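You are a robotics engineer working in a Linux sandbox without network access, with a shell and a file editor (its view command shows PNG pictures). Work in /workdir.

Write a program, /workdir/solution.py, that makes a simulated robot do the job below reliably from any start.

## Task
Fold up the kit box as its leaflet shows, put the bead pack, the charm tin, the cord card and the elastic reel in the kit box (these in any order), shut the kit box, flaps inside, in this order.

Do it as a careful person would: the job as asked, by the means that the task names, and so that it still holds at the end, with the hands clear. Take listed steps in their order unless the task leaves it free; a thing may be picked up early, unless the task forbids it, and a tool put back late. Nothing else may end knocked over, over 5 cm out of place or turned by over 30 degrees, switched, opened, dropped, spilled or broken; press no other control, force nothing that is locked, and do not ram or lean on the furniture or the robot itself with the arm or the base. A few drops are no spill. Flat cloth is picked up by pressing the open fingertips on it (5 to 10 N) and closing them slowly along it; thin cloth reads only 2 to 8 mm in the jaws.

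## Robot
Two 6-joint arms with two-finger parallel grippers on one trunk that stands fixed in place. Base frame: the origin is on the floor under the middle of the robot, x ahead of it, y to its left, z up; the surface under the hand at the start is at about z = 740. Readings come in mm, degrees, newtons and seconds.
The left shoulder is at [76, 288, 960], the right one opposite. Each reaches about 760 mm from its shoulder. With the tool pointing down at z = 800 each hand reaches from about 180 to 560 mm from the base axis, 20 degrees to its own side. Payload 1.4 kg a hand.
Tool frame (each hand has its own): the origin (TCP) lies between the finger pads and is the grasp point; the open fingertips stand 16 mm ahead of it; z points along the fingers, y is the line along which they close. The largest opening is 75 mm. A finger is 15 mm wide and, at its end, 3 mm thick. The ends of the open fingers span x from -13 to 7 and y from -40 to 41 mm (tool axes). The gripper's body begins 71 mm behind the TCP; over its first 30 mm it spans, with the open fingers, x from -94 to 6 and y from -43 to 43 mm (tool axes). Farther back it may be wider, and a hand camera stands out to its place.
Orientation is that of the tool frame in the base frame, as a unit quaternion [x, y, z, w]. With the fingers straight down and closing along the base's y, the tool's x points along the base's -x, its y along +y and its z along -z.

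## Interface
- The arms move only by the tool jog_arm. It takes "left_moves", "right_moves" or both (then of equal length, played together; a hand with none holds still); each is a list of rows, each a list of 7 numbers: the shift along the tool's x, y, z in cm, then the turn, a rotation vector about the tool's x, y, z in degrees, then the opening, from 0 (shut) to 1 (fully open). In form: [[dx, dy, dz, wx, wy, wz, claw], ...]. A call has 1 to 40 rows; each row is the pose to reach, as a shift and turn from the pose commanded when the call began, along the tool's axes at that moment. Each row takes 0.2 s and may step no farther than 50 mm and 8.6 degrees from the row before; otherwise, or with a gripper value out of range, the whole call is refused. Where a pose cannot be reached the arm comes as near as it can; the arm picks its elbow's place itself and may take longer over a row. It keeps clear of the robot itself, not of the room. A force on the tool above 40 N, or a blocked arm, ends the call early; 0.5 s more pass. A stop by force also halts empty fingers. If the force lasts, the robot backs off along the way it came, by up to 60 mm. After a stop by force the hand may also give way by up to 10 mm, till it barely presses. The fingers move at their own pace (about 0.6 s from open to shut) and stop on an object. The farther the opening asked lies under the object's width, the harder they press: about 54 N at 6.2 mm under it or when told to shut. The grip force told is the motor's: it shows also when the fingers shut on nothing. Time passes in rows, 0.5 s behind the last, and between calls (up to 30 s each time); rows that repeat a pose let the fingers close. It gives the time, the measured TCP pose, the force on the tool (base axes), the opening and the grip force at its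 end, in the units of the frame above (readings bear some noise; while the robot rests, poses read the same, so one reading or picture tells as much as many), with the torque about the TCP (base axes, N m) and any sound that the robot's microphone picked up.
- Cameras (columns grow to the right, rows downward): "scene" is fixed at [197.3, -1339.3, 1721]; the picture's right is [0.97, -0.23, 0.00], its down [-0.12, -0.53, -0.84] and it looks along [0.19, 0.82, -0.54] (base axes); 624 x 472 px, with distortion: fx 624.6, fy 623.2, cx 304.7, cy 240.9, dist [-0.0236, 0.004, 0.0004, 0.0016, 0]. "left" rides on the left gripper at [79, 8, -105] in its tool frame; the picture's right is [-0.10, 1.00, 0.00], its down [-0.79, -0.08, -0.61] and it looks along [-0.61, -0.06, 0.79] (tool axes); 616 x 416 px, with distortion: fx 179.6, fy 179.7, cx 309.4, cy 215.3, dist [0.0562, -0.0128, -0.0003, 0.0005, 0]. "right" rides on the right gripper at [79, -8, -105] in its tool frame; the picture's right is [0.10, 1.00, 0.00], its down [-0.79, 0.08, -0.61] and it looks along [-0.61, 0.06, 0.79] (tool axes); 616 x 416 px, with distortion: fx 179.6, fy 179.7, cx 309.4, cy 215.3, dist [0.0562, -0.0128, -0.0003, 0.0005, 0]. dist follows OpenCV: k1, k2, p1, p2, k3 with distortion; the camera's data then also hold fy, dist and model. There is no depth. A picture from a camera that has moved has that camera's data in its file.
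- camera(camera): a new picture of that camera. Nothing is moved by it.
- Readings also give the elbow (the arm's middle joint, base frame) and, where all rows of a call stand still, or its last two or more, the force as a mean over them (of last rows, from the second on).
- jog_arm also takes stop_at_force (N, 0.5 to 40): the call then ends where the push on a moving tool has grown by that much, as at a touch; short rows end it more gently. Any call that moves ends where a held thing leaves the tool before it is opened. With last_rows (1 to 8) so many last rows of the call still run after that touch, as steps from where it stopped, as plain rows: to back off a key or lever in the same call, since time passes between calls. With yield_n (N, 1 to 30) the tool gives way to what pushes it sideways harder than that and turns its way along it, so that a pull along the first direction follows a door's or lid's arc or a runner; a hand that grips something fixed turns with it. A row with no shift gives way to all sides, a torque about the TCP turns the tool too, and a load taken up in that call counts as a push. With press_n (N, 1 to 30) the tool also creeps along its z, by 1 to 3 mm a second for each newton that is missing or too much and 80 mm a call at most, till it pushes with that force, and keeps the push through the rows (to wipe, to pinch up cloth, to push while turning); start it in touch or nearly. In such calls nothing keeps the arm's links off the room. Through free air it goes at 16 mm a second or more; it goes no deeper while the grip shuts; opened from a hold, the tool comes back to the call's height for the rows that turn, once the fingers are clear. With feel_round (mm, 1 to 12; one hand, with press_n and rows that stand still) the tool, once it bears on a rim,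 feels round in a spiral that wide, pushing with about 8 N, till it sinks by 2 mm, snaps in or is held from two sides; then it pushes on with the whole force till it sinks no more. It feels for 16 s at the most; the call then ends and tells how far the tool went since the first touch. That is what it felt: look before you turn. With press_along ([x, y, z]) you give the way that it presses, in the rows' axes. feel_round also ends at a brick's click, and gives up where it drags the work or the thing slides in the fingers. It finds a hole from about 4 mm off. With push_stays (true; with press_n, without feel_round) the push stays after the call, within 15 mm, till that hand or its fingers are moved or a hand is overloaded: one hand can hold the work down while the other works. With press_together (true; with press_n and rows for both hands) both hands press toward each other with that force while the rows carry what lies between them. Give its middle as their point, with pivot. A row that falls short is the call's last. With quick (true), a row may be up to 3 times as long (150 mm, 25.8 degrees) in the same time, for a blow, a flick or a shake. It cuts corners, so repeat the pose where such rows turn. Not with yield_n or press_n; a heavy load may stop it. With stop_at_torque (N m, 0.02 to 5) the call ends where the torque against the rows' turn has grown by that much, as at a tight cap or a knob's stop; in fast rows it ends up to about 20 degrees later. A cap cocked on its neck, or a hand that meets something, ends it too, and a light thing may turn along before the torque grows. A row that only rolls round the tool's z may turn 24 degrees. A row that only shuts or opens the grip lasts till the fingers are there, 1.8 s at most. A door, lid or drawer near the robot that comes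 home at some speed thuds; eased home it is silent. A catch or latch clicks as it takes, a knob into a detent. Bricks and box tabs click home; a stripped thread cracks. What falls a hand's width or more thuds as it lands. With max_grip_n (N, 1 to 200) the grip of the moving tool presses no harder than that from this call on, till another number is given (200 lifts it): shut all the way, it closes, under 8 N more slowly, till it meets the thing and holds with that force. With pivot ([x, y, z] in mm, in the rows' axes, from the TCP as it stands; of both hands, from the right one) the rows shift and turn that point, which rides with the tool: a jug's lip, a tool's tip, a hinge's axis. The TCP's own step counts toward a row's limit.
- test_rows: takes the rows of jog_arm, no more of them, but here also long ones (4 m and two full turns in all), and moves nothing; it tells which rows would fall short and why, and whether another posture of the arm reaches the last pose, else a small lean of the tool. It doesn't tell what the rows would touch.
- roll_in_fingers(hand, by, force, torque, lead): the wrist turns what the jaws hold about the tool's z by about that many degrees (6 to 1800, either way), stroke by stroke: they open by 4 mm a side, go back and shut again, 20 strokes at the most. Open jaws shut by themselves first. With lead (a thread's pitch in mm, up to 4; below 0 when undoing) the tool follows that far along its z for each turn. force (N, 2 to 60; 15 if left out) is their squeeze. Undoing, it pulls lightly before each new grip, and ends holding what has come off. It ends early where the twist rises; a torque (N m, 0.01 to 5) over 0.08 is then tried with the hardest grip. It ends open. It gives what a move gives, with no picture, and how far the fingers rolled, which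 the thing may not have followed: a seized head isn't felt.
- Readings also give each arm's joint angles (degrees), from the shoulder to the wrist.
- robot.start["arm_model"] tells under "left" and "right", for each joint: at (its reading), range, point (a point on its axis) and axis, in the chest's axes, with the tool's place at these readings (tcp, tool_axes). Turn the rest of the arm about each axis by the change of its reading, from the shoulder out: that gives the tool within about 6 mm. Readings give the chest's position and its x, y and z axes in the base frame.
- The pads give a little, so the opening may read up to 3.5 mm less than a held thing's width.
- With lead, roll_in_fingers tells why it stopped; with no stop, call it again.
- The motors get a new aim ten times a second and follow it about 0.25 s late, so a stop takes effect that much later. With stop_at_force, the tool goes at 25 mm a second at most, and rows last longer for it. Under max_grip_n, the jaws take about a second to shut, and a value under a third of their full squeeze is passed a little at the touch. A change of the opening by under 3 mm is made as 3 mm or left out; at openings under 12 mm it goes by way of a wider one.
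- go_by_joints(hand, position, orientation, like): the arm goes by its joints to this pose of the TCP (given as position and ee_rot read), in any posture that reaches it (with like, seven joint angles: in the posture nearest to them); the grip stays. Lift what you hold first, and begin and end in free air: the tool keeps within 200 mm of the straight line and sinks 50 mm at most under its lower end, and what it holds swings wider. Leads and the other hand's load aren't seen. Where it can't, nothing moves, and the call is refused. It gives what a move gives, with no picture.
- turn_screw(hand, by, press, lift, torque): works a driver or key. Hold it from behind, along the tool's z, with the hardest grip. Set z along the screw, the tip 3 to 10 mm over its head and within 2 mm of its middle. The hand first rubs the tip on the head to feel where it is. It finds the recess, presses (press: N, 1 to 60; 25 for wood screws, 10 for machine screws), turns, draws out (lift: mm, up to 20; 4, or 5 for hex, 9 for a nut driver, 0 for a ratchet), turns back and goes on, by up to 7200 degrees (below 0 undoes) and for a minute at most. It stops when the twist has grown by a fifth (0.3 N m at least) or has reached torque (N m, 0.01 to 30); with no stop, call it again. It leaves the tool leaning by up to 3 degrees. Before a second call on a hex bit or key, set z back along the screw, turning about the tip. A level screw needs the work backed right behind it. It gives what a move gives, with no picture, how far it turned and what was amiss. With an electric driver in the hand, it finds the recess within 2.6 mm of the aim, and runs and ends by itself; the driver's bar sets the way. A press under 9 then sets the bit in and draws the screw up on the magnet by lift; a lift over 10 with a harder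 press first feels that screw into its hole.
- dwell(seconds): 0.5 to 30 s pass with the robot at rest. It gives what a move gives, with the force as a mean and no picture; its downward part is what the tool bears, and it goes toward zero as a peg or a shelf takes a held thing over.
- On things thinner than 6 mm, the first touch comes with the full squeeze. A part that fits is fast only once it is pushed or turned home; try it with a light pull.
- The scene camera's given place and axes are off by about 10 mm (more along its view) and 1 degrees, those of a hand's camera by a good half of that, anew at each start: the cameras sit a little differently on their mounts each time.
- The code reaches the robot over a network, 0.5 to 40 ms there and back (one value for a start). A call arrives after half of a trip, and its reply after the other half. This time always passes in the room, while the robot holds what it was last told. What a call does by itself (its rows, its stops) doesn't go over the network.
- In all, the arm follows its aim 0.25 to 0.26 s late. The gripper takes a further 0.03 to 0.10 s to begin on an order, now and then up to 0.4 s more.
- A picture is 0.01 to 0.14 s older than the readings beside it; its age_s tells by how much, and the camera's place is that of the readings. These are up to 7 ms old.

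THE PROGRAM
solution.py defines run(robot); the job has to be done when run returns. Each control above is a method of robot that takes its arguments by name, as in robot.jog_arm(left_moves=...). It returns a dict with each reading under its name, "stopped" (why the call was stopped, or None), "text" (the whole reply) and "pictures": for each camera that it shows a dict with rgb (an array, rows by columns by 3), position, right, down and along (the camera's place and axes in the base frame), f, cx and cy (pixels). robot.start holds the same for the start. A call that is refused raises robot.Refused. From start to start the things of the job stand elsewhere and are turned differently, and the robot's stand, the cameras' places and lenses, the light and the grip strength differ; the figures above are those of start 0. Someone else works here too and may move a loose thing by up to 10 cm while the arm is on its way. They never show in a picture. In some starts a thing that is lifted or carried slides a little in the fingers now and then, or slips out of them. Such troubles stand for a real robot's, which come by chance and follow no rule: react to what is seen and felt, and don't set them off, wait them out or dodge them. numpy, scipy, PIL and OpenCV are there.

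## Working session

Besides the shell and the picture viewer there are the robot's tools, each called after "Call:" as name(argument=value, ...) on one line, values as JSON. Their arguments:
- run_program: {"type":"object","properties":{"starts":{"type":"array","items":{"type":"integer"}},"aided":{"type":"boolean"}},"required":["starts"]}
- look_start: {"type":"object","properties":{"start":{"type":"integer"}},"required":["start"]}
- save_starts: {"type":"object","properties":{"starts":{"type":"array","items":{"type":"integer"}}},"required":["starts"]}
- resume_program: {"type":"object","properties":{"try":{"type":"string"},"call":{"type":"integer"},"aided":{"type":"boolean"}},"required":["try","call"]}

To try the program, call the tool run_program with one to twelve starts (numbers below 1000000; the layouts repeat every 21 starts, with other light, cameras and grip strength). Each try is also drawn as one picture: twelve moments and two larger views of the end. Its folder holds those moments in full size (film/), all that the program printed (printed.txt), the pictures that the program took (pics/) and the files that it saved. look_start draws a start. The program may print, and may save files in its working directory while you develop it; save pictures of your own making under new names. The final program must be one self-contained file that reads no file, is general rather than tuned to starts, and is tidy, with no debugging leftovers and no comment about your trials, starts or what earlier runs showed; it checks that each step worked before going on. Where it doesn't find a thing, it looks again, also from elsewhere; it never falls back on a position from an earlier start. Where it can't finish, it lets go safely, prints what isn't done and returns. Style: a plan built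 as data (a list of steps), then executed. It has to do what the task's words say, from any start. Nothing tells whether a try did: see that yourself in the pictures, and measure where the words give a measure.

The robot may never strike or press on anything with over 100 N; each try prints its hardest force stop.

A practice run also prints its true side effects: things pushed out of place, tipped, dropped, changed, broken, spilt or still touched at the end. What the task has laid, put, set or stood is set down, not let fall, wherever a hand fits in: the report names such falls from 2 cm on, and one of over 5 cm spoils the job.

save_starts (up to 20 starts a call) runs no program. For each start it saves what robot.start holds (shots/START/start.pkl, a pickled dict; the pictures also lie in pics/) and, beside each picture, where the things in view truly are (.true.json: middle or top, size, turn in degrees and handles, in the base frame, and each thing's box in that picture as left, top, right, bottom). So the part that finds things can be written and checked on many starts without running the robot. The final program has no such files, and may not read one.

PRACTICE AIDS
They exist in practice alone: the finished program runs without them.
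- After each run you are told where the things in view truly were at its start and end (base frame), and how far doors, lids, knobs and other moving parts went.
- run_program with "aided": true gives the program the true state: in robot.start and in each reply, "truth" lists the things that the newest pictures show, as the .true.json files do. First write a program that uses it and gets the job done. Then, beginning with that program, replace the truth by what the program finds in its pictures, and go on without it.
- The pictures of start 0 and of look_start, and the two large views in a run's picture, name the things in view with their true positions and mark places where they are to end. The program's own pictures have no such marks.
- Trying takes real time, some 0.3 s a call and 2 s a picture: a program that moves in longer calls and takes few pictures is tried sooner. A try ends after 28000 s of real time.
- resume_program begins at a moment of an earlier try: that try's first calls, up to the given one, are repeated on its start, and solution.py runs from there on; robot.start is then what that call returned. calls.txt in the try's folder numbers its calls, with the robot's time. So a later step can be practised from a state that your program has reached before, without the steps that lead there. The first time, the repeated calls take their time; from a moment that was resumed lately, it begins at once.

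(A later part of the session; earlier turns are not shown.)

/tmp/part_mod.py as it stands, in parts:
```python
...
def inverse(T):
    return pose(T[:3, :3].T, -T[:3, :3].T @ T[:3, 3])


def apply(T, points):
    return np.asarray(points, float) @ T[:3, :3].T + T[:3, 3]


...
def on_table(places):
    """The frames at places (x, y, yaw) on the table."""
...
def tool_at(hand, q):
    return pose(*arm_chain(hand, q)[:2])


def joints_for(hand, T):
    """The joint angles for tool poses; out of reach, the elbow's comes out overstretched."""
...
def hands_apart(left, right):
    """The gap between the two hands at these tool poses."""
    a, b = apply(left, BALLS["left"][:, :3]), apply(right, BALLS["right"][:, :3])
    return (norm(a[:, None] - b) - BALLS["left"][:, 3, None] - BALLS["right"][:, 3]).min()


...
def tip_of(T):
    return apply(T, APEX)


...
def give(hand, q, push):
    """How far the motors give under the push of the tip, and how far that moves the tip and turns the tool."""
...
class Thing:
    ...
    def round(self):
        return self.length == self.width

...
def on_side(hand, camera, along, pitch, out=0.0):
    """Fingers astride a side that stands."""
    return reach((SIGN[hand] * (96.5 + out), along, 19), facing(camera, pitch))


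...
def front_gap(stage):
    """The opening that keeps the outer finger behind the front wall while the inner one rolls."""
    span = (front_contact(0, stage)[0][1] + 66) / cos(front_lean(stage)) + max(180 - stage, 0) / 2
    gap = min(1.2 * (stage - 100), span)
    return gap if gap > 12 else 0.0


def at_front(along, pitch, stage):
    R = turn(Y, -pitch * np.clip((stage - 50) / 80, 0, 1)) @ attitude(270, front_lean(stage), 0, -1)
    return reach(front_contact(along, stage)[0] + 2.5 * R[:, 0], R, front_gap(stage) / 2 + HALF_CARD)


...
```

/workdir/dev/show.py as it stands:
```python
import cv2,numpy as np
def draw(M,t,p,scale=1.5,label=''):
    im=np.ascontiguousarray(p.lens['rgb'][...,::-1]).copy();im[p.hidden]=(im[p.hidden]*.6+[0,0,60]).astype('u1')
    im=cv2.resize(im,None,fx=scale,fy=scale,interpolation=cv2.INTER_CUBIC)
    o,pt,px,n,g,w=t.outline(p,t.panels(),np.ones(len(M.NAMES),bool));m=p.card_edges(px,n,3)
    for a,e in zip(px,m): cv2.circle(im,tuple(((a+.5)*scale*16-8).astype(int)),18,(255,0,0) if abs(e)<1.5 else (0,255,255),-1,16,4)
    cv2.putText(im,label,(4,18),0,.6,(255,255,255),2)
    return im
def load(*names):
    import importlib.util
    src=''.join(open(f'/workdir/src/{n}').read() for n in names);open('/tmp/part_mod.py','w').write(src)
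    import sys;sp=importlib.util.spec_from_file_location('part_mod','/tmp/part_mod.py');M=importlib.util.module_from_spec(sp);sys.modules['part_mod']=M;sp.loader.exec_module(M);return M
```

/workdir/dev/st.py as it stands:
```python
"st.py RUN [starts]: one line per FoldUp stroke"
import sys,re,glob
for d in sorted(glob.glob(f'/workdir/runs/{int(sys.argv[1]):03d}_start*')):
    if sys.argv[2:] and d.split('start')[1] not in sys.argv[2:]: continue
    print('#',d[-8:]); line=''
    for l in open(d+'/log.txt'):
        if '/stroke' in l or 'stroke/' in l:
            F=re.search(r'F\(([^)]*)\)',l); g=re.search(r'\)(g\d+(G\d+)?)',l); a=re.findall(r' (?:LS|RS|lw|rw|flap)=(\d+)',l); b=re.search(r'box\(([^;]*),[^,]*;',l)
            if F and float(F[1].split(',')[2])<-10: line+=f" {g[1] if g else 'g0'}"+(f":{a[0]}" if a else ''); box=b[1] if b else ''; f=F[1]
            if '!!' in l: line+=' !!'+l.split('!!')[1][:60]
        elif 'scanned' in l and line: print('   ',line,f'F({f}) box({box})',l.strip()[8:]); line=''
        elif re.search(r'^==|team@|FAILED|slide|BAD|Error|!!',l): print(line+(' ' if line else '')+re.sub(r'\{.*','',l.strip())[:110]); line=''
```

Call:
run_program(starts=[0,10,18], aided=true)

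```text
start 0: the program ran to its end; ended at 330 s after 233 calls; force stops 0; side effects: none; picture: runs/058_start0/film.png
truly, at the start (base frame, mm): kit box middle [427.0, 132.0, 741.0], turned -103.0 degrees; bead pack middle [616.0, -187.0, 754.0], turned 91.0 degrees; kit box inside top [428.0, 132.0, 743.0], turned -103.0 degrees; charm tin middle [546.0, -188.0, 754.0], turned 91.0 degrees; cord card middle [471.0, -190.0, 754.0], turned 91.0 degrees; elastic reel middle [396.0, -191.0, 754.0], turned 91.0 degrees; kit box right front ear middle [315.0, 37.0, 741.0], turned to -0.0 degrees (shut 90.0, open 0.0); kit box front wall middle [343.0, 151.0, 741.0], turned to -0.0 degrees (shut 90.0, open 0.0); kit box wall top middle [319.0, 157.0, 741.0], turned to -0.0 degrees (shut 90.0, open 0.0); kit box inner wall middle [295.0, 162.0, 741.0], turned to 0.0 degrees (shut 90.0, open 0.0); kit box right side middle [401.0, 17.0, 741.0], turned to 0.0 degrees (shut 90.0, open 0.0); kit box right back ear middle [484.0, -1.0, 741.0], turned to 0.0 degrees (shut 90.0, open 0.0); kit box back wall middle [510.0, 114.0, 741.0], turned to -0.0 degrees (shut 90.0, open 0.0); kit box left front ear middle [367.0, 267.0, 741.0], turned to -0.0 degrees (shut 90.0, open 0.0); kit box left side middle [453.0, 248.0, 741.0], turned to 0.0 degrees (shut 90.0, open 0.0); kit box left back ear middle [536.0, 229.0, 741.0], turned to 0.0 degrees (shut 90.0, open 0.0)
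truly, at the end (base frame, mm): kit box middle [381.0, 129.0, 742.0], turned -4.0 degrees; bead pack middle [616.0, -187.0, 754.0], turned 91.0 degrees; kit box inside top [381.0, 131.0, 743.0], turned -4.0 degrees; charm tin middle [546.0, -188.0, 754.0], turned 91.0 degrees; cord card middle [471.0, -190.0, 754.0], turned 91.0 degrees; elastic reel middle [396.0, -191.0, 754.0], turned 91.0 degrees; kit box left back ear middle [310.0, 199.0, 766.0], turned to 80.5 degrees (shut 90.0, open 0.0); kit box right back ear middle [465.0, 184.0, 769.0], turned to 89.8 degrees (shut 90.0, open 0.0); kit box back wall middle [387.0, 215.0, 742.0], turned to 0.3 degrees (shut 90.0, open 0.0); kit box lid middle [393.0, 295.0, 742.0], turned to -0.3 degrees (shut 90.0, open 0.0); kit box left side middle [282.0, 136.0, 763.0], turned to 82.1 degrees (shut 90.0, open 0.0); kit box right side middle [484.0, 122.0, 762.0], turned to 72.6 degrees (shut 90.0, open 0.0); kit box left lid wing middle [286.0, 306.0, 742.0], turned to 0.5 degrees (shut 90.0, open 0.0); kit box right lid wing middle [501.0, 290.0, 742.0], turned to 0.1 degrees (shut 90.0, open 0.0); kit box lid flap middle [398.0, 371.0, 742.0], turned to 0.0 degrees (shut 90.0, open 0.0); beige goods board middle [506.0, -189.0, 743.0], turned 91.0 degrees
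truly, parts that move: kit box right front ear turns from 90 (shut) to 0 (open) degrees: -0 at the start, -0 to 166.6 on the way, 86.2 at the end; kit box front wall turns from 90 (shut) to 0 (open) degrees: -0 at the start, -0.1 to 90.6 on the way, 22.7 at the end; kit box wall top turns from 90 (shut) to 0 (open) degrees: -0 at the start, -1.6 to 64.1 on the way, 33.1 at the end; kit box inner wall turns from 90 (shut) to 0 (open) degrees: 0 at the start, -1.2 to 36 on the way, 16.8 at the end; kit box right side turns from 90 (shut) to 0 (open) degrees: 0 at the start, 0 to 131.3 on the way, 72.6 at the end; kit box right back ear turns from 90 (shut) to 0 (open) degrees: 0 at the start, 0 to 170.7 on the way, 89.8 at the end; kit box back wall turns from 90 (shut) to 0 (open) degrees: -0 at the start, -0.2 to 1.1 on the way, 0.3 at the end; kit box left front ear turns from 90 (shut) to 0 (open) degrees: -0 at the start, -10.7 to 165.2 on the way, 85 at the end
raise and lock the front wall: the tabs did not click
raise and lock the front wall: the box is not where it was
Giving up: the box is not where it was. Not done: raise and lock the front wall; fold up the flap; fold up the

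start 10: the program ran to its end; ended at 325 s after 237 calls; force stops 1, the hardest at 40 N; side effects: kit box inner is still touched; picture: runs/058_start10/film.png
truly, at the start (base frame, mm): kit box middle [438.0, 17.0, 741.0], turned -75.0 degrees; bead pack middle [389.0, -201.0, 754.0], turned -85.0 degrees; kit box inside top [440.0, 17.0, 743.0], turned -75.0 degrees; charm tin middle [459.0, -195.0, 754.0], turned -85.0 degrees; cord card middle [534.0, -189.0, 754.0], turned -85.0 degrees; elastic reel middle [609.0, -183.0, 754.0], turned -85.0 degrees; kit box left front ear middle [323.0, 108.0, 741.0], turned to -0.0 degrees (shut 90.0, open 0.0); kit box inner wall middle [308.0, -18.0, 741.0], turned to -0.0 degrees (shut 90.0, open 0.0); kit box wall top middle [331.0, -12.0, 741.0], turned to -0.0 degrees (shut 90.0, open 0.0); kit box front wall middle [355.0, -5.0, 741.0], turned to -0.0 degrees (shut 90.0, open 0.0); kit box left side middle [408.0, 131.0, 741.0], turned to 0.0 degrees (shut 90.0, open 0.0); kit box right front ear middle [384.0, -120.0, 741.0], turned to -0.0 degrees (shut 90.0, open 0.0); beige goods board middle [499.0, -192.0, 743.0], turned -85.0 degrees; kit box right side middle [469.0, -97.0, 741.0], turned to 0.0 degrees (shut 90.0, open 0.0); kit box left back ear middle [490.0, 153.0, 741.0], turned to 0.0 degrees (shut 90.0, open 0.0); kit box back wall middle [521.0, 39.0, 741.0], turned to -0.0 degrees (shut 90.0, open 0.0)
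truly, at the end (base frame, mm): kit box middle [425.0, 176.0, 742.0], turned -9.0 degrees; bead pack middle [389.0, -201.0, 754.0], turned -85.0 degrees; kit box inside top [425.0, 178.0, 744.0], turned -9.0 degrees; charm tin middle [459.0, -195.0, 754.0], turned -85.0 degrees; cord card middle [534.0, -189.0, 754.0], turned -85.0 degrees; elastic reel middle [609.0, -183.0, 754.0], turned -85.0 degrees; kit box inner wall middle [408.0, 73.0, 801.0], turned to 1.6 degrees (shut 90.0, open 0.0); kit box left side middle [326.0, 192.0, 764.0], turned to 81.6 degrees (shut 90.0, open 0.0); kit box wall top middle [410.0, 85.0, 780.0], turned to 7.4 degrees (shut 90.0, open 0.0); kit box front wall middle [413.0, 100.0, 760.0], turned to 51.3 degrees (shut 90.0, open 0.0); kit box left front ear middle [343.0, 126.0, 768.0], turned to 86.1 degrees (shut 90.0, open 0.0); kit box left back ear middle [360.0, 249.0, 766.0], turned to 89.6 degrees (shut 90.0, open 0.0); kit box right front ear middle [489.0, 103.0, 770.0], turned to 85.8 degrees (shut 90.0, open 0.0); kit box back wall middle [438.0, 261.0, 741.0], turned to 0.6 degrees (shut 90.0, open 0.0); kit box right side middle [525.0, 161.0, 763.0], turned to 76.5 degrees (shut 90.0, open 0.0); kit box right back ear middle [511.0, 225.0, 768.0], turned to 89.7 degrees (shut 90.0, open 0.0)
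truly, parts that move: kit box left front ear turns from 90 (shut) to 0 (open) degrees: -0 at the start, -8.5 to 165 on the way, 86.1 at the end; kit box inner wall turns from 90 (shut) to 0 (open) degrees: -0 at the start, -0 to 12.4 on the way, 1.6 at the end; kit box wall top turns from 90 (shut) to 0 (open) degrees: -0 at the start, -0 to 21.1 on the way, 7.4 at the end; kit box front wall turns from 90 (shut) to 0 (open) degrees: -0 at the start, -0 to 90.8 on the way, 51.3 at the end; kit box left side turns from 90 (shut) to 0 (open) degrees: 0 at the start, 0 to 138.4 on the way, 81.6 at the end; kit box right front ear turns from 90 (shut) to 0 (open) degrees: -0 at the start, -8.6 to 165.5 on the way, 85.8 at the end; kit box right side turns from 90 (shut) to 0 (open) degrees: 0 at the start, 0 to 138.5 on the way, 76.5 at the end; kit box left back ear turns from 90 (shut) to 0 (open) degrees: 0 at the start, -8.5 to 170.7 on the way, 89.6 at the end
fold in the right back ear: it stands at 48 degrees
the left arm is out of step: it found no way there; nothing moved
raise and lock the front wall: a pose was out of reach
Giving up: stopped in row 2 (left hand): the force on the tool passed its limit at 40 N (the readings are from
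^^^^^^^^^^^^^^^^^^^^^^^^^^^^^^^^^^^^^^^^^^^^^^^^^^
  File "solution.py", line 798, in run
    self.send([dict(

start 18: the program ran to its end; ended at 345 s after 255 calls; force stops 0; side effects: none; picture: runs/058_start18/film.png
truly, at the start (base frame, mm): kit box middle [410.0, 82.0, 741.0], turned -77.0 degrees; bead pack middle [577.0, -258.0, 754.0], turned 72.0 degrees; kit box inside top [412.0, 82.0, 743.0], turned -77.0 degrees; charm tin middle [511.0, -236.0, 754.0], turned 72.0 degrees; cord card middle [440.0, -213.0, 754.0], turned 72.0 degrees; elastic reel middle [369.0, -189.0, 754.0], turned 72.0 degrees; kit box inner wall middle [279.0, 51.0, 741.0], turned to -0.0 degrees (shut 90.0, open 0.0); kit box wall top middle [302.0, 56.0, 741.0], turned to -0.0 degrees (shut 90.0, open 0.0); kit box front wall middle [326.0, 62.0, 741.0], turned to -0.0 degrees (shut 90.0, open 0.0); kit box right front ear middle [352.0, -53.0, 741.0], turned to -0.0 degrees (shut 90.0, open 0.0); kit box left front ear middle [297.0, 176.0, 741.0], turned to -0.0 degrees (shut 90.0, open 0.0); kit box right side middle [437.0, -33.0, 741.0], turned to 0.0 degrees (shut 90.0, open 0.0); kit box left side middle [383.0, 197.0, 741.0], turned to 0.0 degrees (shut 90.0, open 0.0); beige goods board middle [473.0, -224.0, 743.0], turned 72.0 degrees; kit box back wall middle [493.0, 102.0, 741.0], turned to -0.0 degrees (shut 90.0, open 0.0); kit box right back ear middle [520.0, -13.0, 741.0], turned to 0.0 degrees (shut 90.0, open 0.0)
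truly, at the end (base frame, mm): kit box middle [361.0, 126.0, 742.0], turned -11.0 degrees; bead pack middle [577.0, -258.0, 754.0], turned 72.0 degrees; kit box inside top [361.0, 127.0, 743.0], turned -11.0 degrees; charm tin middle [511.0, -236.0, 754.0], turned 72.0 degrees; cord card middle [440.0, -213.0, 754.0], turned 72.0 degrees; elastic reel middle [369.0, -189.0, 754.0], turned 72.0 degrees; kit box inner wall middle [338.0, 7.0, 774.0], turned to 34.2 degrees (shut 90.0, open 0.0); kit box left back ear middle [299.0, 206.0, 766.0], turned to 75.5 degrees (shut 90.0, open 0.0); kit box left side middle [263.0, 145.0, 763.0], turned to 81.2 degrees (shut 90.0, open 0.0); kit box wall top middle [340.0, 19.0, 753.0], turned to 16.8 degrees (shut 90.0, open 0.0); kit box right front ear middle [424.0, 49.0, 770.0], turned to 85.4 degrees (shut 90.0, open 0.0); kit box left front ear middle [277.0, 78.0, 767.0], turned to 86.2 degrees (shut 90.0, open 0.0); kit box front wall middle [345.0, 42.0, 747.0], turned to 13.5 degrees (shut 90.0, open 0.0); kit box right side middle [462.0, 106.0, 762.0], turned to 73.3 degrees (shut 90.0, open 0.0); kit box back wall middle [377.0, 210.0, 742.0], turned to -0.0 degrees (shut 90.0, open 0.0); kit box right back ear middle [451.0, 170.0, 769.0], turned to 89.2 degrees (shut 90.0, open 0.0)
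truly, parts that move: kit box inner wall turns from 90 (shut) to 0 (open) degrees: -0 at the start, -1.5 to 65.7 on the way, 34.2 at the end; kit box wall top turns from 90 (shut) to 0 (open) degrees: -0 at the start, -1.8 to 39.1 on the way, 16.8 at the end; kit box front wall turns from 90 (shut) to 0 (open) degrees: -0 at the start, -0 to 90.6 on the way, 13.5 at the end; kit box right front ear turns from 90 (shut) to 0 (open) degrees: -0 at the start, -1.5 to 165.7 on the way, 85.4 at the end; kit box left front ear turns from 90 (shut) to 0 (open) degrees: -0 at the start, -7.3 to 164.8 on the way, 86.2 at the end; kit box right side turns from 90 (shut) to 0 (open) degrees: 0 at the start, 0 to 135 on the way, 73.3 at the end; kit box left side turns from 90 (shut) to 0 (open) degrees: 0 at the start, 0 to 137.8 on the way, 81.2 at the end; kit box back wall turns from 90 (shut) to 0 (open) degrees: -0 at the start, -0.3 to 1.1 on the way, -0 at the end
raise and lock the front wall: the tabs did not click
raise and lock the front wall: the tabs did not click
Giving up: the tabs did not click. Not done: raise and lock the front wall; fold up the flap; fold up the left
```

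```bash
cd /workdir && python3 dev/st.py 58 | cut -c1-200; cat dev/lg.sh; awk '/^== 6/,0' runs/058_start0/log.txt | cut -c1-190 | head -70
```

```text
# 8_start0
== 0 fold up the left side @14 14s real 55s
team@14 [('l', ['left side', 0, 14, 1])] margin 11
     g75 g68G10 g68G9 g66G10:20 g60G9:43 F(3,0,-21) box(-3,-1) LS=15(17)
     g75 g68G14 g68G13 g64G10:40 g56G4:64 F(3,0,-21) box() LS=24(30)
     g75 g66G9:33 g65G11 g54:64 g50:81 F(3,0,-21) box() LS=36(40)
     g75 g58:55 g58 g50:79 g39:105 g21G6:139 g21G5 F(3,0,-21) box() LS=78(82)
== 1 fold up the right side @66 86s real 383s
slide 426,126,-102 -> 396,66,-87 of 396,66,-87 [('left', 270, 10, 10)]
team@76 [('r', ['right side', 25, 22, -1])] margin 10
     g75 g67G12 g67G11 g65G12:22 g60G9:45 F(-3,0,-21) box() RS=18(18)
     g74 g66G8 g66G8 g62G8:41 g54G3:65 F(-3,0,-21) box() RS=30(31)
     g75 g62G8:33 g62G8 g53G9:60 g39:92 g18:131 g18 F(-3,0,-21) box() RS=75(77)
== 2 fold in the left back ear @116 154s real 647s
team@116 [('l', ['left', 22, 50, 0]), ('r', [[35, 0], 0, 32, 10, -1])] margin 11
== 3 fold in the left front ear @131 172s real 713s
team@131 [('l', ['left', 40, 10]), ('r', [[35, 0], 0, 32, 10, -1])] margin 10
== 4 fold in the right back ear @145 198s real 806s
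team@145 [('r', ['right', 22, 50, 18]), ('l', [[-35, 0], 180, 32, 10, 1])] margin 11
== 5 fold in the right front ear @159 218s real 877s
team@159 [('r', ['right', 25, 10]), ('l', [[-35, 0], 180, 32, 10, 1])] margin 11
== 6 raise and lock the front wall @174 246s real 986s
slide 391,69,-87 -> 391,129,-4 of 391,129,-4 [('left', 270, 10, -15)]
team@183 [('r', [10, 15]), ('l', ['left', 90, 15, 30])] margin 10
FAILED the tabs did not click
team@224 [('r', [10, 15]), ('l', ['left', 90, 15, 30])] margin 10
look@228 BAD n2 fit71,135 place(382,133,-5)
look@228 BAD n2 fit72,134 place(382,133,-5)
look@228 BAD n2 fit72,133 place(382,133,-5)
look@228 BAD n2 fit72,134 place(382,133,-5)
look@228 BAD n2 fit72,134 place(382,133,-5)
FAILED the box is not where it was
== end @233 330s real 1464s 
# _start10
== 0 fold up the left side @14 14s real 57s
team@14 [('l', ['left side', 0, 22, 1])] margin 11
     g75 g66G8 g65G15 g63G13:23 g59G5:44 F(3,0,-21) box() LS=15(18)
     g74 g65G14 g65G15 g60G10:41 g54:62 F(3,0,-21) box() LS=27(29)
     g74 g63G13 g63G12 g53:62 g47:83 F(3,0,-21) box() LS=42(41)
     g74 g58:52 g58 g48:80 g44:97 g21G4:138 g21G3 F(3,0,-21) box() LS=81(81)
== 1 fold up the right side @66 86s real 381s
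team@66 [('r', ['right side', 0, 14, -1])] margin 10
     g75 g67G12 g66G10 g65G12:20 g59G9:43 F(-3,0,-21) box(3,0) RS=15(17)
     g75 g68G10 g68G9 g64G9:39 g55:63 F(-3,0,-21) box() RS=27(30)
     g75 g65G11 g62G11:34 g62G11 g54:61 g47:83 F(-3,0,-21) box() RS=39(42)
     g74 g64G5:46 g60G1:52 g60 g49:80 g42:100 g21G6:138 g21G5 F(-3,0,-21) box() RS=78(81)
== 2 fold in the left back ear @121 158s real 669s
team@121 [('l', ['left', 22, 50, 0]), ('r', [[35, 0], 0, 32, 10, -1])] margin 11
== 3 fold in the left front ear @136 176s real 731s
team@136 [('l', ['left', 25, 10]), ('r', [[35, 0], 0, 32, 10, -1])] margin 11
== 4 fold in the right back ear @151 203s real 832s
team@151 [('r', ['right', 22, 25, 18]), ('l', [[-35, 0], 180, 32, 10, 1])] margin 9
look@165 BAD n2 fit8,92 place(442,13,-75)
FAILED it stands at 48 degrees
team@167 [('r', ['right', 22, 50, 18]), ('l', [[-35, 0], 180, 32, 10, 1])] margin 11
== 5 fold in the right front ear @182 244s real 988s
team@182 [('r', ['right', 40, 10]), ('l', [[-35, 0], 180, 32, 10, 1])] margin 10
== 6 raise and lock the front wall @197 271s real 1105s
slide 420,5,-87 -> 435,140,-12 of 435,140,-12 [('left', 270, 10, 10)]
team@206 [('r', [10, 28]), ('l', ['left', 90, 15, 30])] margin 10
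229 p1673/follow L(-97,15,20)e(-4,2,1)F(0,0,-16)g2G57 R(11,-59,24)e(3,-6,2)F(0,1,-1)g29 fw=77 box(-3,0,0;0;t0)
FAILED a pose was out of reach
231 let_go L(-110,19,3)e(-11,4,-14)g14 R(11,-60,24)e(0,-1,-0)g41 lfe=86 fw=60 LS=82 box(-6,18,-1;1;t0) !! stop
FAILED stopped in row 2 (left hand): the force on the tool passed its limit at 40 N (the readings are from aft
234 <module>/rise L(-118,19,36)e(-10,0,-110)g14 R(6,-69,59)e(-5,-9,-87)g41 fw=52 box(-6,28,1;2;t1) !! left han
FAILED a pose was out of reach
== end @236 325s real 1406s 
# _start18
look@14 BAD n10 fit27,67 place(450,100,0)
== 0 fold up the left side @14 14s real 57s
team@14 [('l', ['left side', 0, 14, 1])] margin 11
     g75 g68G11 g68G11 g66G11:23 g60G9:45 F(3,0,-21) box() LS=15(18)
     g74 g66G15 g66G14 g62G11:40 g53G5:64 F(3,0,-21) box() LS=27(30)
     g74 g64G11 g64G11 g56G8:56 g47:81 F(3,0,-21) box() LS=39(40)
     g75 g60:49 g60 g49:77 g40:101 g21G6:137 g21G5 F(3,0,-21) box() LS=78(81)
== 1 fold up the right side @66 83s real 383s
team@66 [('r', ['right side', 25, 14, -1])] margin 10
     g75 g67G11 g67G10 g66G11:22 g59G9:44 F(-3,0,-21) box(3,-1) RS=18(19)
     g75 g68G11 g68G11 g64G7:43 g52G8:66 F(-3,0,-21) box() RS=30(32)
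     g75 g65G11 g65G12 g54G3:63 g41:92 g19G4:135 g19G3 F(-3,0,-21) box() RS=78(79)
== 2 fold in the left back ear @107 138s real 589s
team@107 [('l', ['left', 22, 50, 0]), ('r', [[35, 0], 0, 32, 10, -1])] margin 11
== 3 fold in the left front ear @122 155s real 656s
team@122 [('l', ['left', 40, 10]), ('r', [[35, 0], 0, 32, 10, -1])] margin 10
== 4 fold in the right back ear @136 182s real 742s
team@136 [('r', ['right', 22, 50, 18]), ('l', [[-35, 0], 180, 32, 10, 1])] margin 11
== 5 fold in the right front ear @150 202s real 816s
team@150 [('r', ['right', 40, 10]), ('l', [[-35, 0], 180, 32, 10, 1])] margin 10
== 6 raise and lock the front wall @164 226s real 913s
slide 388,80,-79 -> 373,125,-11 of 373,125,-11 [('left', 270, 10, -15)]
team@173 [('r', [35, 15]), ('l', ['left', 90, 15, 30])] margin 10
FAILED the tabs did not click
team@214 [('r', [10, 15]), ('l', ['left', 90, 15, 30])] margin 10
look@217 BAD n2 fit68,141 place(367,132,-11)
FAILED the tabs did not click
== end @255 344s real 1637s 
#!/bin/bash
# lg.sh RUN START [from-regex] [to-regex]: compact log
f=$(printf "/workdir/runs/%03d_start%s/log.txt" $1 $2)
sed -n "/${3:-.}/,/${4:-zzzz}/p" $f | sed -E 's/ [LR]\([^)]*\)e\([^)]*\)F\([^)]*,-(24|12|18)\)//; s/-0([,)])/0\1/g' | cut -c1-190
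== 6 raise and lock the front wall @174 246s real 986s
   slide 391,69,-87 -> 391,129,-4 of 391,129,-4 [('left', 270, 10, -15)]
175 approach/travel L(-96,9,107)e(0,-1,0)g47 R(370,-50,151)e(1,-1,1)g12
   look@176 ok n1 fit173,186 place(388,70,-87) off(1,3,0;0.2)
177 carry/pinch L(-102,10,22)e(0,0,3)g47 lbe=84
178 carry/pinch L(-98,10,21)e(-1,0,2)g2G53 LS=89 lbe=80
179 make_read/carry L(-80,-88,22)e(1,0,1)g2G53 box(-59,2,0;82;t0)
180 make_read/carry L(-97,10,21)e(-1,0,2)g2G53 box(-4,1,0;-1;t0)
181 make_read/carry L(-97,9,21)e(-1,-1,2)g24 LS=82 box(-4,1,0;-1;t0)
182 make_read/rise L(-98,9,108)e(-1,0,2)g24 box(-4,1,0;-1;t0)
   look@183 ok n1 fit169,181 place(387,130,-5) off(0,0,0;-0.1)
   team@183 [('r', [10, 15]), ('l', ['left', 90, 15, 30])] margin 10
184 approach/travel L(-102,19,109)e(-5,4,2)g48 R(12,-151,104)e(5,-15,-3)
185 approach/travel L(-95,15,110)e(2,0,3)g48 R(7,-138,104)e(0,-2,-2)
   look@187 ok n2 fit87,131 place(388,131,-5) off(-1,-1,0;0.0)
188 p1668/pinch L(-99,15,18)e(-1,0,-1)g48
189 p1668/pinch L(-98,15,17)e(-2,0,-2)g2G54 LS=90 box(-3,-1,0;-0;t0)
190 p1669/get_under L(-96,19,43)e(0,1,1)g2G54 R(8,-174,46)e(0,-1,-2) LS=86 box(-2,1,21;-1;t6)
191 p1669/get_under R(8,-169,7)e(0,-1,-1) box(-2,1,21;-1;t6)
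192 p1669/get_under R(7,-142,7)e(-1,-1,-1) box(-2,1,21;-1;t6)
193 p1669/get_under L(-103,15,17)e(-6,0,-2)F(0,-2,-6)g2G54 R(5,-135,14)e(-3,6,6)F(0,2,2) fw=12 wt=7 iw=6 LS=91 box(-6,1,2;1;t1)
194 p1670 L(-103,15,17)e(-7,0,-2)F(0,0,-16)g2G54 R(5,-135,14)e(-3,6,6)F(0,2,2) box(-6,2,1;1;t1)
195 p1672/follow L(-97,14,17)e(-7,0,-2)F(0,0,-16)g2G54 R(10,-137,26)e(2,1,3)F(0,1,2) fw=16 wt=8
196 p1672/follow L(-96,16,16)e(-7,1,-3)F(0,0,-16)g2G54 R(10,-131,43)e(2,-2,-1)F(0,1,2) fw=27 lfe=85
197 p1672/follow L(-97,14,17)e(-7,0,-2)F(0,-1,-16)g2G54 R(8,-118,61)e(0,0,2)F(0,2,2) fw=42 lfe=88
198 p1672/follow L(-96,16,17)e(-6,1,-2)F(0,-1,-16)g2G54 R(8,-100,73)e(1,1,1)F(0,3,1) fw=56
199 p1672/follow L(-97,14,17)e(-7,0,-2)F(0,-2,-16)g2G54 R(7,-83,81)e(0,2,2)F(0,3,-0) fw=71
200 p1672/follow L(-96,15,17)e(-6,0,-2)F(0,-1,-16)g2G54 R(9,-67,82)e(2,2,0)F(0,3,-1) fw=82
201 p1673/follow L(-97,14,17)e(-7,-1,-2)F(0,-2,-16)g2G54 R(9,-51,86)e(1,8,5)F(0,4,-1) rfe=92 fw=91 iw=7 lfe=90
202 p1673/follow L(-96,17,17)e(-6,1,-2)F(0,-1,-16)g2G54 R(8,-66,60)e(-2,-5,-5)F(0,1,-2)g37 rfe=86 fw=68 wt=3 iw=2 lfe=88 box(-1,3,-1;1;t0)
203 p1673/follow L(-97,13,17)e(-7,-1,-2)F(0,-1,-16)g2G54 R(5,-65,52)e(-5,-3,-10)F(0,3,-3)g47 fw=62
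204 p1673/follow L(-96,17,16)e(-7,1,-3)F(0,0,-16)g2G54 R(9,-59,47)e(-1,-6,-5)F(0,1,-0)g44 fw=67 box(0,3,0;1;t0)
205 p1673/follow L(-97,14,16)e(-7,0,-3)F(0,0,-16)g2G54 R(9,-56,44)e(0,-8,-1)F(0,1,0)g39G1 fw=74
206 p1673/follow L(-96,15,16)e(-7,0,-3)F(0,-1,-16)g2G54 R(10,-54,39)e(2,-6,0)F(0,1,-0)g39
207 p1673/follow L(-97,14,17)e(-7,0,-2)F(0,-1,-16)g2G54 R(10,-53,32)e(2,-3,0)F(0,1,-1)g36 fw=79
208 p1673/follow L(-96,16,16)e(-7,1,-3)F(0,-1,-16)g2G54 R(10,-54,22)e(2,-2,-3)F(0,1,-1)g32
209 p1673/follow L(-96,16,16)e(-6,1,-3)F(0,0,-16)g2G54 R(8,-58,16)e(1,-2,-1)F(0,1,-2)g23 fw=81
210 p1675 L(-97,15,16)e(-7,1,-3)F(0,0,-16)g2G54 R(9,-65,16)e(-1,-9,-2)F(0,0,-4)g20G2 fw=80
211 p1675 L(-97,15,16)e(-7,1,-3)F(0,0,-16)g2G54 R(9,-70,16)e(-1,-11,-2)F(0,0,-6)g15 fw=77 wt=5 iw=5
212 p1675 L(-97,15,16)e(-7,1,-3)F(0,0,-16)g2G54 R(9,-71,16)e(-1,-11,-2)F(0,0,-8)g12G1
213 p1675 L(-97,15,16)e(-7,1,-3)F(0,0,-16)g2G54 R(10,-64,18)e(0,-2,0)F(0,0,-10)g2G54 rfe=89 fw=89 wt=-2 iw=-1
214 p1677 L(-97,15,16)e(-7,1,-3)F(0,0,-16)g2G54 R(7,-67,14)e(-3,-6,-4)g30 rfe=86 fw=74 wt=4 iw=3
215 p1680 L(-97,15,16)e(-7,1,-3)F(0,0,-16)g2G54 R(8,-68,59)e(-2,-7,-3)g30
216 p1681 L(-96,15,16)e(-7,1,-3)F(0,0,-16)g2G53 R(8,-69,59)e(-2,-9,-1)g2G55 fw=82
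217 p1682 L(-97,15,16)e(-7,1,-3)F(0,0,-16)g2G54 R(9,-68,59)e(-1,-8,9)g2G54
218 p1684 L(-97,15,16)e(-7,1,-3)F(0,0,-16)g2G54 R(10,-68,61)e(0,-8,15)F(0,0,-5)g2G54
219 p1684 L(-97,15,16)e(-7,1,-3)F(0,0,-16)g2G54 R(10,-70,63)e(0,-10,17)F(0,0,-12)g2G54 fw=79 wt=7 iw=6
220 p1684 L(-97,15,16)e(-7,1,-3)F(0,0,-16)g2G54 R(8,-106,17)e(-2,-46,-29)F(0,0,-18)g2G54 fw=-0 wt=64 iw=36 lfe=85
221 p1687/ease L(-96,15,17)e(1,-1,1)g2G54 R(10,-110,14)e(1,-4,-2)g2G54
222 p1688 L(-99,16,15)e(-2,1,-1)g24 LS=82
   FAILED the tabs did not click
223 let_go L(-100,17,14)e(-1,1,-1)g36 R(10,-111,14)e(0,-1,-0)g14G2 fw=6 wt=51 iw=24 box(-1,6,0;1;t0)
224 let_go/rise L(-98,16,104)e(1,-1,2)g36 R(12,-113,101)e(2,-2,-1)g14 fw=23 wt=33 iw=17 box(0,-4,0;1;t0)
   team@224 [('r', [10, 15]), ('l', ['left', 90, 15, 30])] margin 10
225 approach/rise R(13,-114,103)e(2,-1,1)g14 box(0,-4,0;1;t0)
226 approach/travel L(-97,15,104)e(0,0,1)g48 R(8,-138,100)e(0,-2,-2) box(0,-4,0;1;t0)
   look@228 BAD n2 fit71,135 place(382,133,-5) 
   look@228 BAD n2 fit72,134 place(382,133,-5) 
   look@228 BAD n2 fit72,133 place(382,133,-5) 
   look@228 BAD n2 fit72,134 place(382,133,-5) 
   look@228 BAD n2 fit72,134 place(382,133,-5) 
229 view/rise R(7,-138,102)e(-1,0,-0) box(0,-4,0;1;t0)
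230 view/travel L(-11,97,160)e(-1,0,-0)g75 R(3,-304,161)e(1,-1,1)g75 box(0,-4,0;1;t0)
   look@232 ok n2 fit65,180 place(377,131,-4) off(4,-1,0;0.5)
   FAILED the box is not where it was
233 let_go L(-4,99,160)e(0,0,-0)g75 R(3,-302,161)e(0,0,0)g75
== end @233 330s real 1464s {'rfe': 86.2, 'fw': 22.7, 'wt': 33.1, 'iw': 16.8, 'RS': 72.6, 'rbe': 89.8, 'bw': 0.3, 'lfe': 85.0, 'LS': 82.1, 'lbe': 80.5, 'lw': 0.5, 'rw': 0.1, 'lid': -0.3, 'fl
```

```bash
cd /workdir && dev/lg.sh 58 10 'team@206' | cut -c1-330 | sed -n '3,60p' | sed -E 's/F\(0,[-0-9]*,-16\)g2G5[0-9]//' ; grep -n "^230\|^231\|^229" runs/058_start10/log.txt | cut -c1-420; dev/lg.sh 58 10 '^== 4' '^== 5' | grep -v approach | head -24
```

```text
   look@209 ok n2 fit95,119 place(434,145,-12) off(-1,-2,0;-0.6)
210 p1668/pinch L(-103,15,18)e(-4,0,-1)g48
211 p1668/pinch L(-100,15,18)e(-3,0,-1)g2G57 LS=90 box(-3,1,0;-0;t0)
212 p1669/get_under L(-98,19,43)e(-2,1,1)g2G57 R(8,-174,46)e(1,-2,-2) LS=86 box(-2,3,19;-1;t6)
213 p1669/get_under R(9,-171,7)e(1,-2,-1) box(-2,3,19;-1;t6)
214 p1669/get_under R(9,-142,5)e(1,-1,-3) box(-2,3,19;-1;t6)
215 p1669/get_under L(-103,16,19)e(-6,1,0)F(0,-2,-6)g2G57 R(7,-134,11)e(0,6,3)F(0,2,2) iw=5 wt=6 fw=11 LS=91 box(-7,4,1;-0;t1)
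216 p1670 L(-101,17,20)e(-5,2,1) R(7,-134,11)e(0,6,3)F(0,2,2) box(-7,4,1;1;t1)
217 p1672/follow L(-97,15,20)e(-5,2,1) R(10,-134,28)e(3,4,6)F(0,1,2) iw=7 wt=8 fw=19 box(-2,0,1;0;t1)
218 p1672/follow L(-96,15,20)e(-5,2,1) R(10,-130,44)e(2,-2,-3)F(0,1,2) lfe=86 fw=28
219 p1672/follow L(-97,15,20)e(-5,2,1) R(9,-117,61)e(1,-1,1)F(0,2,2) lfe=88 fw=41 box(-2,0,2;0;t2)
220 p1672/follow L(-97,15,20)e(-5,2,1) R(9,-99,75)e(2,3,3)F(0,2,2) fw=58 box(-2,0,2;0;t2)
221 p1672/follow L(-96,15,20)e(-5,2,1) R(9,-78,83)e(2,2,3)F(0,3,1) fw=73 box(-2,0,2;0;t1)
222 p1672/follow L(-96,15,20)e(-5,2,1) R(9,-67,83)e(1,2,2)F(0,2,0) fw=82
223 p1673/follow L(-97,15,20)e(-5,2,1) R(7,-51,85)e(-1,7,5)F(0,4,-1) lfe=90 fw=91 rfe=92 box(-3,0,-1;0;t0)
224 p1673/follow L(-96,15,20)e(-4,2,1) R(11,-51,79)e(-2,10,12)F(0,2,-2)g35 lfe=95 iw=12 wt=21 rfe=94 box(-3,0,-1;0;t0)
225 p1673/follow L(-97,15,20)e(-5,2,1) R(7,-71,45)e(-6,-10,-15)F(0,1,-2)g50 lfe=88 iw=0 wt=6 fw=56 rfe=86 box(-3,0,0;0;t0)
226 p1673/follow L(-96,15,20)e(-4,2,1) R(11,-61,45)e(0,-11,-4)F(0,0,0)g42 fw=67 box(-3,0,0;0;t0)
227 p1673/follow L(-97,15,20)e(-4,2,1) R(12,-58,39)e(2,-10,-2)F(0,0,0)g39 fw=71 box(-3,0,0;0;t0)
228 p1673/follow L(-96,15,20)e(-4,2,1) R(13,-56,31)e(4,-6,0)F(0,1,0)g36 wt=8 fw=75 box(-3,0,-1;0;t0)
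229 p1673/follow L(-97,15,20)e(-4,2,1) R(11,-59,24)e(3,-6,2)F(0,1,-1)g29 fw=77 box(-3,0,0;0;t0) !! right hand OOR: row 2 (row 2: the arm would meet the other arm; short by 3.0
230 follow/get_in_st L(-97,15,20)e(-4,2,1) R(11,-60,25)e(4,-8,2)F(0,1,-1)g29 box(-3,0,0;0;t0)
   FAILED a pose was out of reach
231 let_go L(-110,19,3)e(-11,4,-14)g14 R(11,-60,24)e(0,-1,0)g41 lfe=86 fw=60 LS=82 box(-6,18,-1;1;t0) !! stopped in row 2 (left hand): the force on the tool passed its limit at 40 N (the rea
232 let_go/get_in_st box(-6,18,-1;1;t0)
233 let_go/get_in_st box(-6,18,-1;1;t0)
   FAILED stopped in row 2 (left hand): the force on the tool passed its limit at 40 N (the readings are from after the stop); the commanded pose is now the measured one
234 <module>/rise L(-118,19,36)e(-10,0,-110)g14 R(6,-69,59)e(-5,-9,-87)g41 fw=52 box(-6,28,1;2;t1) !! left hand OOR: row 2 (row 2: the arm would meet the other arm; short by 15.0 mm and 0.0 
235 rise/get_in_st box(-5,29,1;2;t1)
236 rise/get_in_st box(-5,29,0;2;t1)
   FAILED a pose was out of reach
Traceback (most recent call last):
  File "solution.py", line 2067, in run
    real_run(spy)
    ~~~~~~~~^^^^^
  File "solution.py", line 1898, in run
    job.arms.rise(*HANDS, height=job.headroom() + 40)
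    ~~~~~~~~~~~~~^^^^^^^^^^^^^^^^^^^^^^^^^^^^^^^^^^^^
  File "solution.py", line 850, in rise
    self.go(paths, gap=gap)
    ~~~~~~~^^^^^^^^^^^^^^^^
  File "solution.py", line 775, in go
    self.run({h: self.tracker.joints(h, np.array(poses)) for h, poses in rows.items()}, push, gap, hold, **options)
    ~~~~~~~~^^^^^^^^^^^^^^^^^^^^^^^^^^^^^^^^^^^^^^^^^^^^^^^^^^^^^^^^^^^^^^^^^^^^^^^^^^^^^^^^^^^^^^^^^^^^^^^^^^^^^^^
  File "solution.py", line 798, in run
    self.send([dict(zip(commands, row)) for row in zip(*commands.values())], options)
    ~~~~~~~~~^^^^^^^^^^^^^^^^^^^^^^^^^^^^^^^^^^^^^^^^^^^^^^^^^^^^^^^^^^^^^^^^^^^^^^^^
  File "solution.py", line 824, in send
    raise Failed(stopped or "a pose was out of reach")
<run_path>.Failed: a pose was out of reach

== end @236 325s real 1406s {'lfe': 86.1, 'iw': 1.6, 'wt': 7.4, 'fw': 51.3, 'LS': 81.6, 'rfe': 85.8, 'RS': 76.5, 'lbe': 89.6, 'bw': 0.6, 'lw': 0.7, 'rbe': 89.7, 'lid': 0.8, 'rw': 0.0}
236:229 p1673/follow L(-97,15,20)e(-4,2,1)F(0,0,-16)g2G57 R(11,-59,24)e(3,-6,2)F(0,1,-1)g29 fw=77 box(-3,0,0;0;t0) !! right hand OOR: row 2 (row 2: the arm would meet the other arm; short by 3.0 mm and 1.0 degrees)
237:230 follow/get_in_st L(-97,15,20)e(-4,2,1)F(0,0,-16)g2G58 R(11,-60,25)e(4,-8,2)F(0,1,-1)g29 box(-3,0,0;0;t0)
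239:231 let_go L(-110,19,3)e(-11,4,-14)g14 R(11,-60,24)e(0,-1,-0)g41 lfe=86 fw=60 LS=82 box(-6,18,-1;1;t0) !! stopped in row 2 (left hand): the force on the tool passed its limit at 40 N (the readings are from after the stop); the commanded pose is now the measured one
== 4 fold in the right back ear @151 203s real 832s
   team@151 [('r', ['right', 22, 25, 18]), ('l', [[-35, 0], 180, 32, 10, 1])] margin 9
   look@154 ok n2 fit71,103 place(442,13,-75) off(0,0,0;0.1)
155 p1604/hold L(-36,-2,11)e(-1,-2,-1)
156 p1604/hold
157 p1605 R(127,87,11)e(0,0,-1)
158 p1608 R(81,88,8)e(2,-2,-4)F(-1,-1,0) RS=93 rbe=34
159 p1608 R(87,79,17)e(28,18,-9)F(0,-1,0) box(2,-4,0;-2;t0)
160 p1608 R(102,47,24)e(28,22,-4)F(1,-1,0) rbe=39 box(7,-20,-1;-11;t0)
161 p1608 R(100,32,28)e(11,15,0)F(1,0,0) RS=83 rbe=96 box(7,-20,-1;-11;t0)
162 p1609 R(61,66,22)e(1,-2,-2) RS=81 rbe=48 box(7,-20,-1;-11;t0)
163 measure/rise L(-35,-10,104)e(-1,2,0) R(63,65,101)e(2,-1,-4) box(2,-22,0;-12;t0)
   look@165 BAD n2 fit8,92 place(442,13,-75) 
   look@165 ok n2 fit70,106 place(423,4,-86) off(0,-2,0;-0.1)
   scanned RS=79(81) rbe=48(48)
   FAILED it stands at 48 degrees
166 let_go L(-40,2,104)e(-1,0,0) R(44,96,99)e(2,0,-2)
167 let_go/rise R(45,95,101)e(2,-1,-3)
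   team@167 [('r', ['right', 22, 50, 18]), ('l', [[-35, 0], 180, 32, 10, 1])] margin 11
   look@171 ok n2 fit84,113 place(422,4,-86) off(0,1,0;-0.0)
172 p1604/hold L(-36,-2,12)e(-1,-2,1)
173 p1604/hold
174 p1605 R(125,88,13)e(1,-1,0)
175 p1608 R(73,88,11)e(-4,-4,-2)F(-1,-1,0) rbe=58
```

```bash
cd /workdir && dev/lg.sh 58 18 'team@173' 'FAILED' | sed -n '10,36p' | sed -E 's/ L\([^)]*\)e\([^)]*\)F\(0,[-0-9]*,-16\)g2G5[0-9]//'; sed -n '225,236p' runs/058_start10/calls.txt | cut -c1-200
```

```text
183 p1669/get_under L(-102,16,16)e(-6,1,-3)F(0,-2,-6)g2G57 R(32,-133,14)e(-1,7,6)F(0,2,2) iw=6 wt=7 fw=12 LS=92 box(-6,3,1;1;t1)
184 p1670 R(32,-133,14)e(0,7,6)F(0,2,2) box(-6,3,1;1;t1)
185 p1672/follow R(36,-134,28)e(4,4,6)F(0,1,2) fw=19
186 p1672/follow R(35,-129,46)e(2,-2,-2)F(0,0,2) fw=29 lfe=88 box(0,0,2;0;t2)
187 p1672/follow R(35,-116,61)e(2,-1,-1)F(0,1,2) fw=42 box(0,0,2;0;t2)
188 p1672/follow R(35,-98,76)e(2,3,3)F(0,2,2) fw=59 box(0,0,2;0;t2)
189 p1672/follow R(35,-77,85)e(2,3,5)F(0,2,1) fw=76
190 p1672/follow R(36,-67,83)e(4,1,2)F(0,2,0) fw=82
191 p1673/follow R(33,-52,85)e(0,6,4)F(0,4,-1) iw=8 wt=9 fw=91 rfe=92 lfe=90
192 p1673/follow R(34,-63,63)e(-1,-2,-4)F(0,2,-2)g35 iw=2 wt=3 fw=73 rfe=86
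193 p1673/follow R(32,-64,52)e(-4,-3,-8)F(0,2,-2)g50 fw=61 lfe=88
194 p1673/follow R(34,-60,49)e(-1,-7,-4)F(0,0,0)g45 fw=68
195 p1673/follow R(35,-56,46)e(2,-8,0)F(0,1,0)g39G1 fw=75
196 p1673/follow R(35,-54,40)e(2,-6,1)F(0,1,-1)g39G1 fw=77
197 p1673/follow R(35,-54,32)e(2,-5,-1)F(0,1,-1)g37
198 p1673/follow R(35,-55,24)e(2,-4,-1)F(0,1,-1)g32 fw=81
199 p1673/follow R(34,-59,16)e(1,-4,-2)F(0,1,-2)g24
200 p1675 R(35,-67,15)e(0,-11,-3)F(0,0,-4)g20 fw=78
201 p1675 R(34,-71,15)e(-1,-12,-3)F(0,0,-6)g15G2 iw=7 wt=7 fw=74
202 p1675 R(35,-69,16)e(0,-9,-2)F(0,0,-8)g12G4 iw=5 fw=77
203 p1675 R(35,-61,18)e(0,0,0)F(0,0,-10)g5G57 iw=-2 wt=-2 fw=90 rfe=89 RS=73
204 p1677 R(36,-65,18)e(1,-4,0)g30 iw=2 wt=3 fw=77 rfe=86
205 p1680 R(33,-68,56)e(-2,-7,-6)g30
206 p1681 R(33,-69,58)e(-2,-9,-2)g2G57 iw=4 fw=83
207 p1682 R(34,-68,55)e(-1,-8,5)g2G57
208 p1684 R(35,-67,55)e(0,-7,9)F(0,0,-5)g2G57 wt=5
209 p1684g2G57 iw=35 wt=39 fw=24 lfe=86
225 315.3 s jog_arm
226 316.5 s jog_arm
227 317.4 s jog_arm
228 318.4 s jog_arm
229 319.3 s jog_arm
230 320.1 s go_by_joints
231 320.9 s jog_arm
232 321.6 s go_by_joints
233 322.3 s go_by_joints
234 323.4 s jog_arm
235 324.1 s go_by_joints
236 324.9 s go_by_joints
```

```bash
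cd /workdir && cat > dev/t_lead.py <<'E'
import sys,os;sys.path.insert(0,'dev')
from show import *
M=load(*sorted(os.listdir('src')));np.set_printoptions(precision=0,suppress=True,linewidth=200)
def cmd(h,T,F,push):
    q=M.joints_for(h,F@T);lead=M.give(h,q,F[:3,:3]@np.array(push,float))[0]
    return M.tool_at(h,q+(1+M.FLEX)*lead),M.tool_at(h,q)
F=M.on_table((434,145,-12))
for al,p in ((10,28),(10,15),(35,28),(35,15)):
  for hp in (30,15,-15):
    o=[]
    for st,push in ((90,(0,7,0)),(150,(0,4,-7)),(200,(0,-3,-7)),(235,(0,1,-1)),(235,(0,-5,-5)),(250,(0,0,-14))):
        Lc,L=cmd('left',M.on_side('left',90,15,hp),F,(0,-push[1]/2,-16));Rc,R=cmd('right',M.at_front(al,p,st),F,push)
        o.append('%.0f/%.0f'%(M.hands_apart(L,R),M.hands_apart(Lc,Rc)))
    print(al,p,hp,o,M.apply(M.inverse(F),M.tip_of(Lc)),M.apply(M.inverse(F)@Lc,(-44,0,-166))-M.apply(M.inverse(F)@L,(-44,0,-166)))
print([ (s,round(M.front_gap(s))) for s in range(100,260,10)])
E
python3 dev/t_lead.py
```

```text
10 28 30 ['84/79', '47/52', '15/54', '16/16', '16/51', '20/27'] [-128.   31.   -7.] [-13.   1. -24.]
10 28 15 ['64/58', '25/29', '-2/30', '-16/-13', '-16/31', '-13/6'] [-129.   21.   -4.] [-12.   2. -25.]
10 28 -15 ['8/-18', '-2/-8', '-35/-23', '-43/-30', '-43/-31', '-38/-20'] [-112.   -4.  -16.] [ -4.   2. -24.]
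10 15 30 ['91/83', '60/67', '28/62', '16/11', '16/53', '19/49'] [-128.   31.   -7.] [-13.   1. -24.]
10 15 15 ['70/65', '40/39', '-1/29', '-14/-18', '-14/20', '-13/17'] [-129.   21.   -4.] [-12.   2. -25.]
10 15 -15 ['8/-10', '-12/-15', '-48/-21', '-47/-35', '-47/-29', '-44/-20'] [-112.   -4.  -16.] [ -4.   2. -24.]
35 28 30 ['100/87', '63/67', '32/70', '20/12', '20/65', '24/42'] [-128.   31.   -7.] [-13.   1. -24.]
35 28 15 ['69/60', '39/42', '-1/40', '-13/-22', '-13/33', '-8/25'] [-129.   21.   -4.] [-12.   2. -25.]
35 28 -15 ['15/-9', '-2/-7', '-35/-13', '-24/-36', '-24/-23', '-22/-17'] [-112.   -4.  -16.] [ -4.   2. -24.]
35 15 30 ['102/95', '70/72', '24/61', '31/43', '31/71', '23/43'] [-128.   31.   -7.] [-13.   1. -24.]
35 15 15 ['73/70', '38/39', '-9/28', '7/24', '7/44', '-6/9'] [-129.   21.   -4.] [-12.   2. -25.]
35 15 -15 ['18/2', '-4/-10', '-30/-13', '-48/-43', '-48/-28', '-38/-33'] [-112.   -4.  -16.] [ -4.   2. -24.]
[(100, 0), (110, 0), (120, 24), (130, 36), (140, 48), (150, 49), (160, 47), (170, 43), (180, 39), (190, 39), (200, 38), (210, 37), (220, 34), (230, 31), (240, 27), (250, 22)]
```

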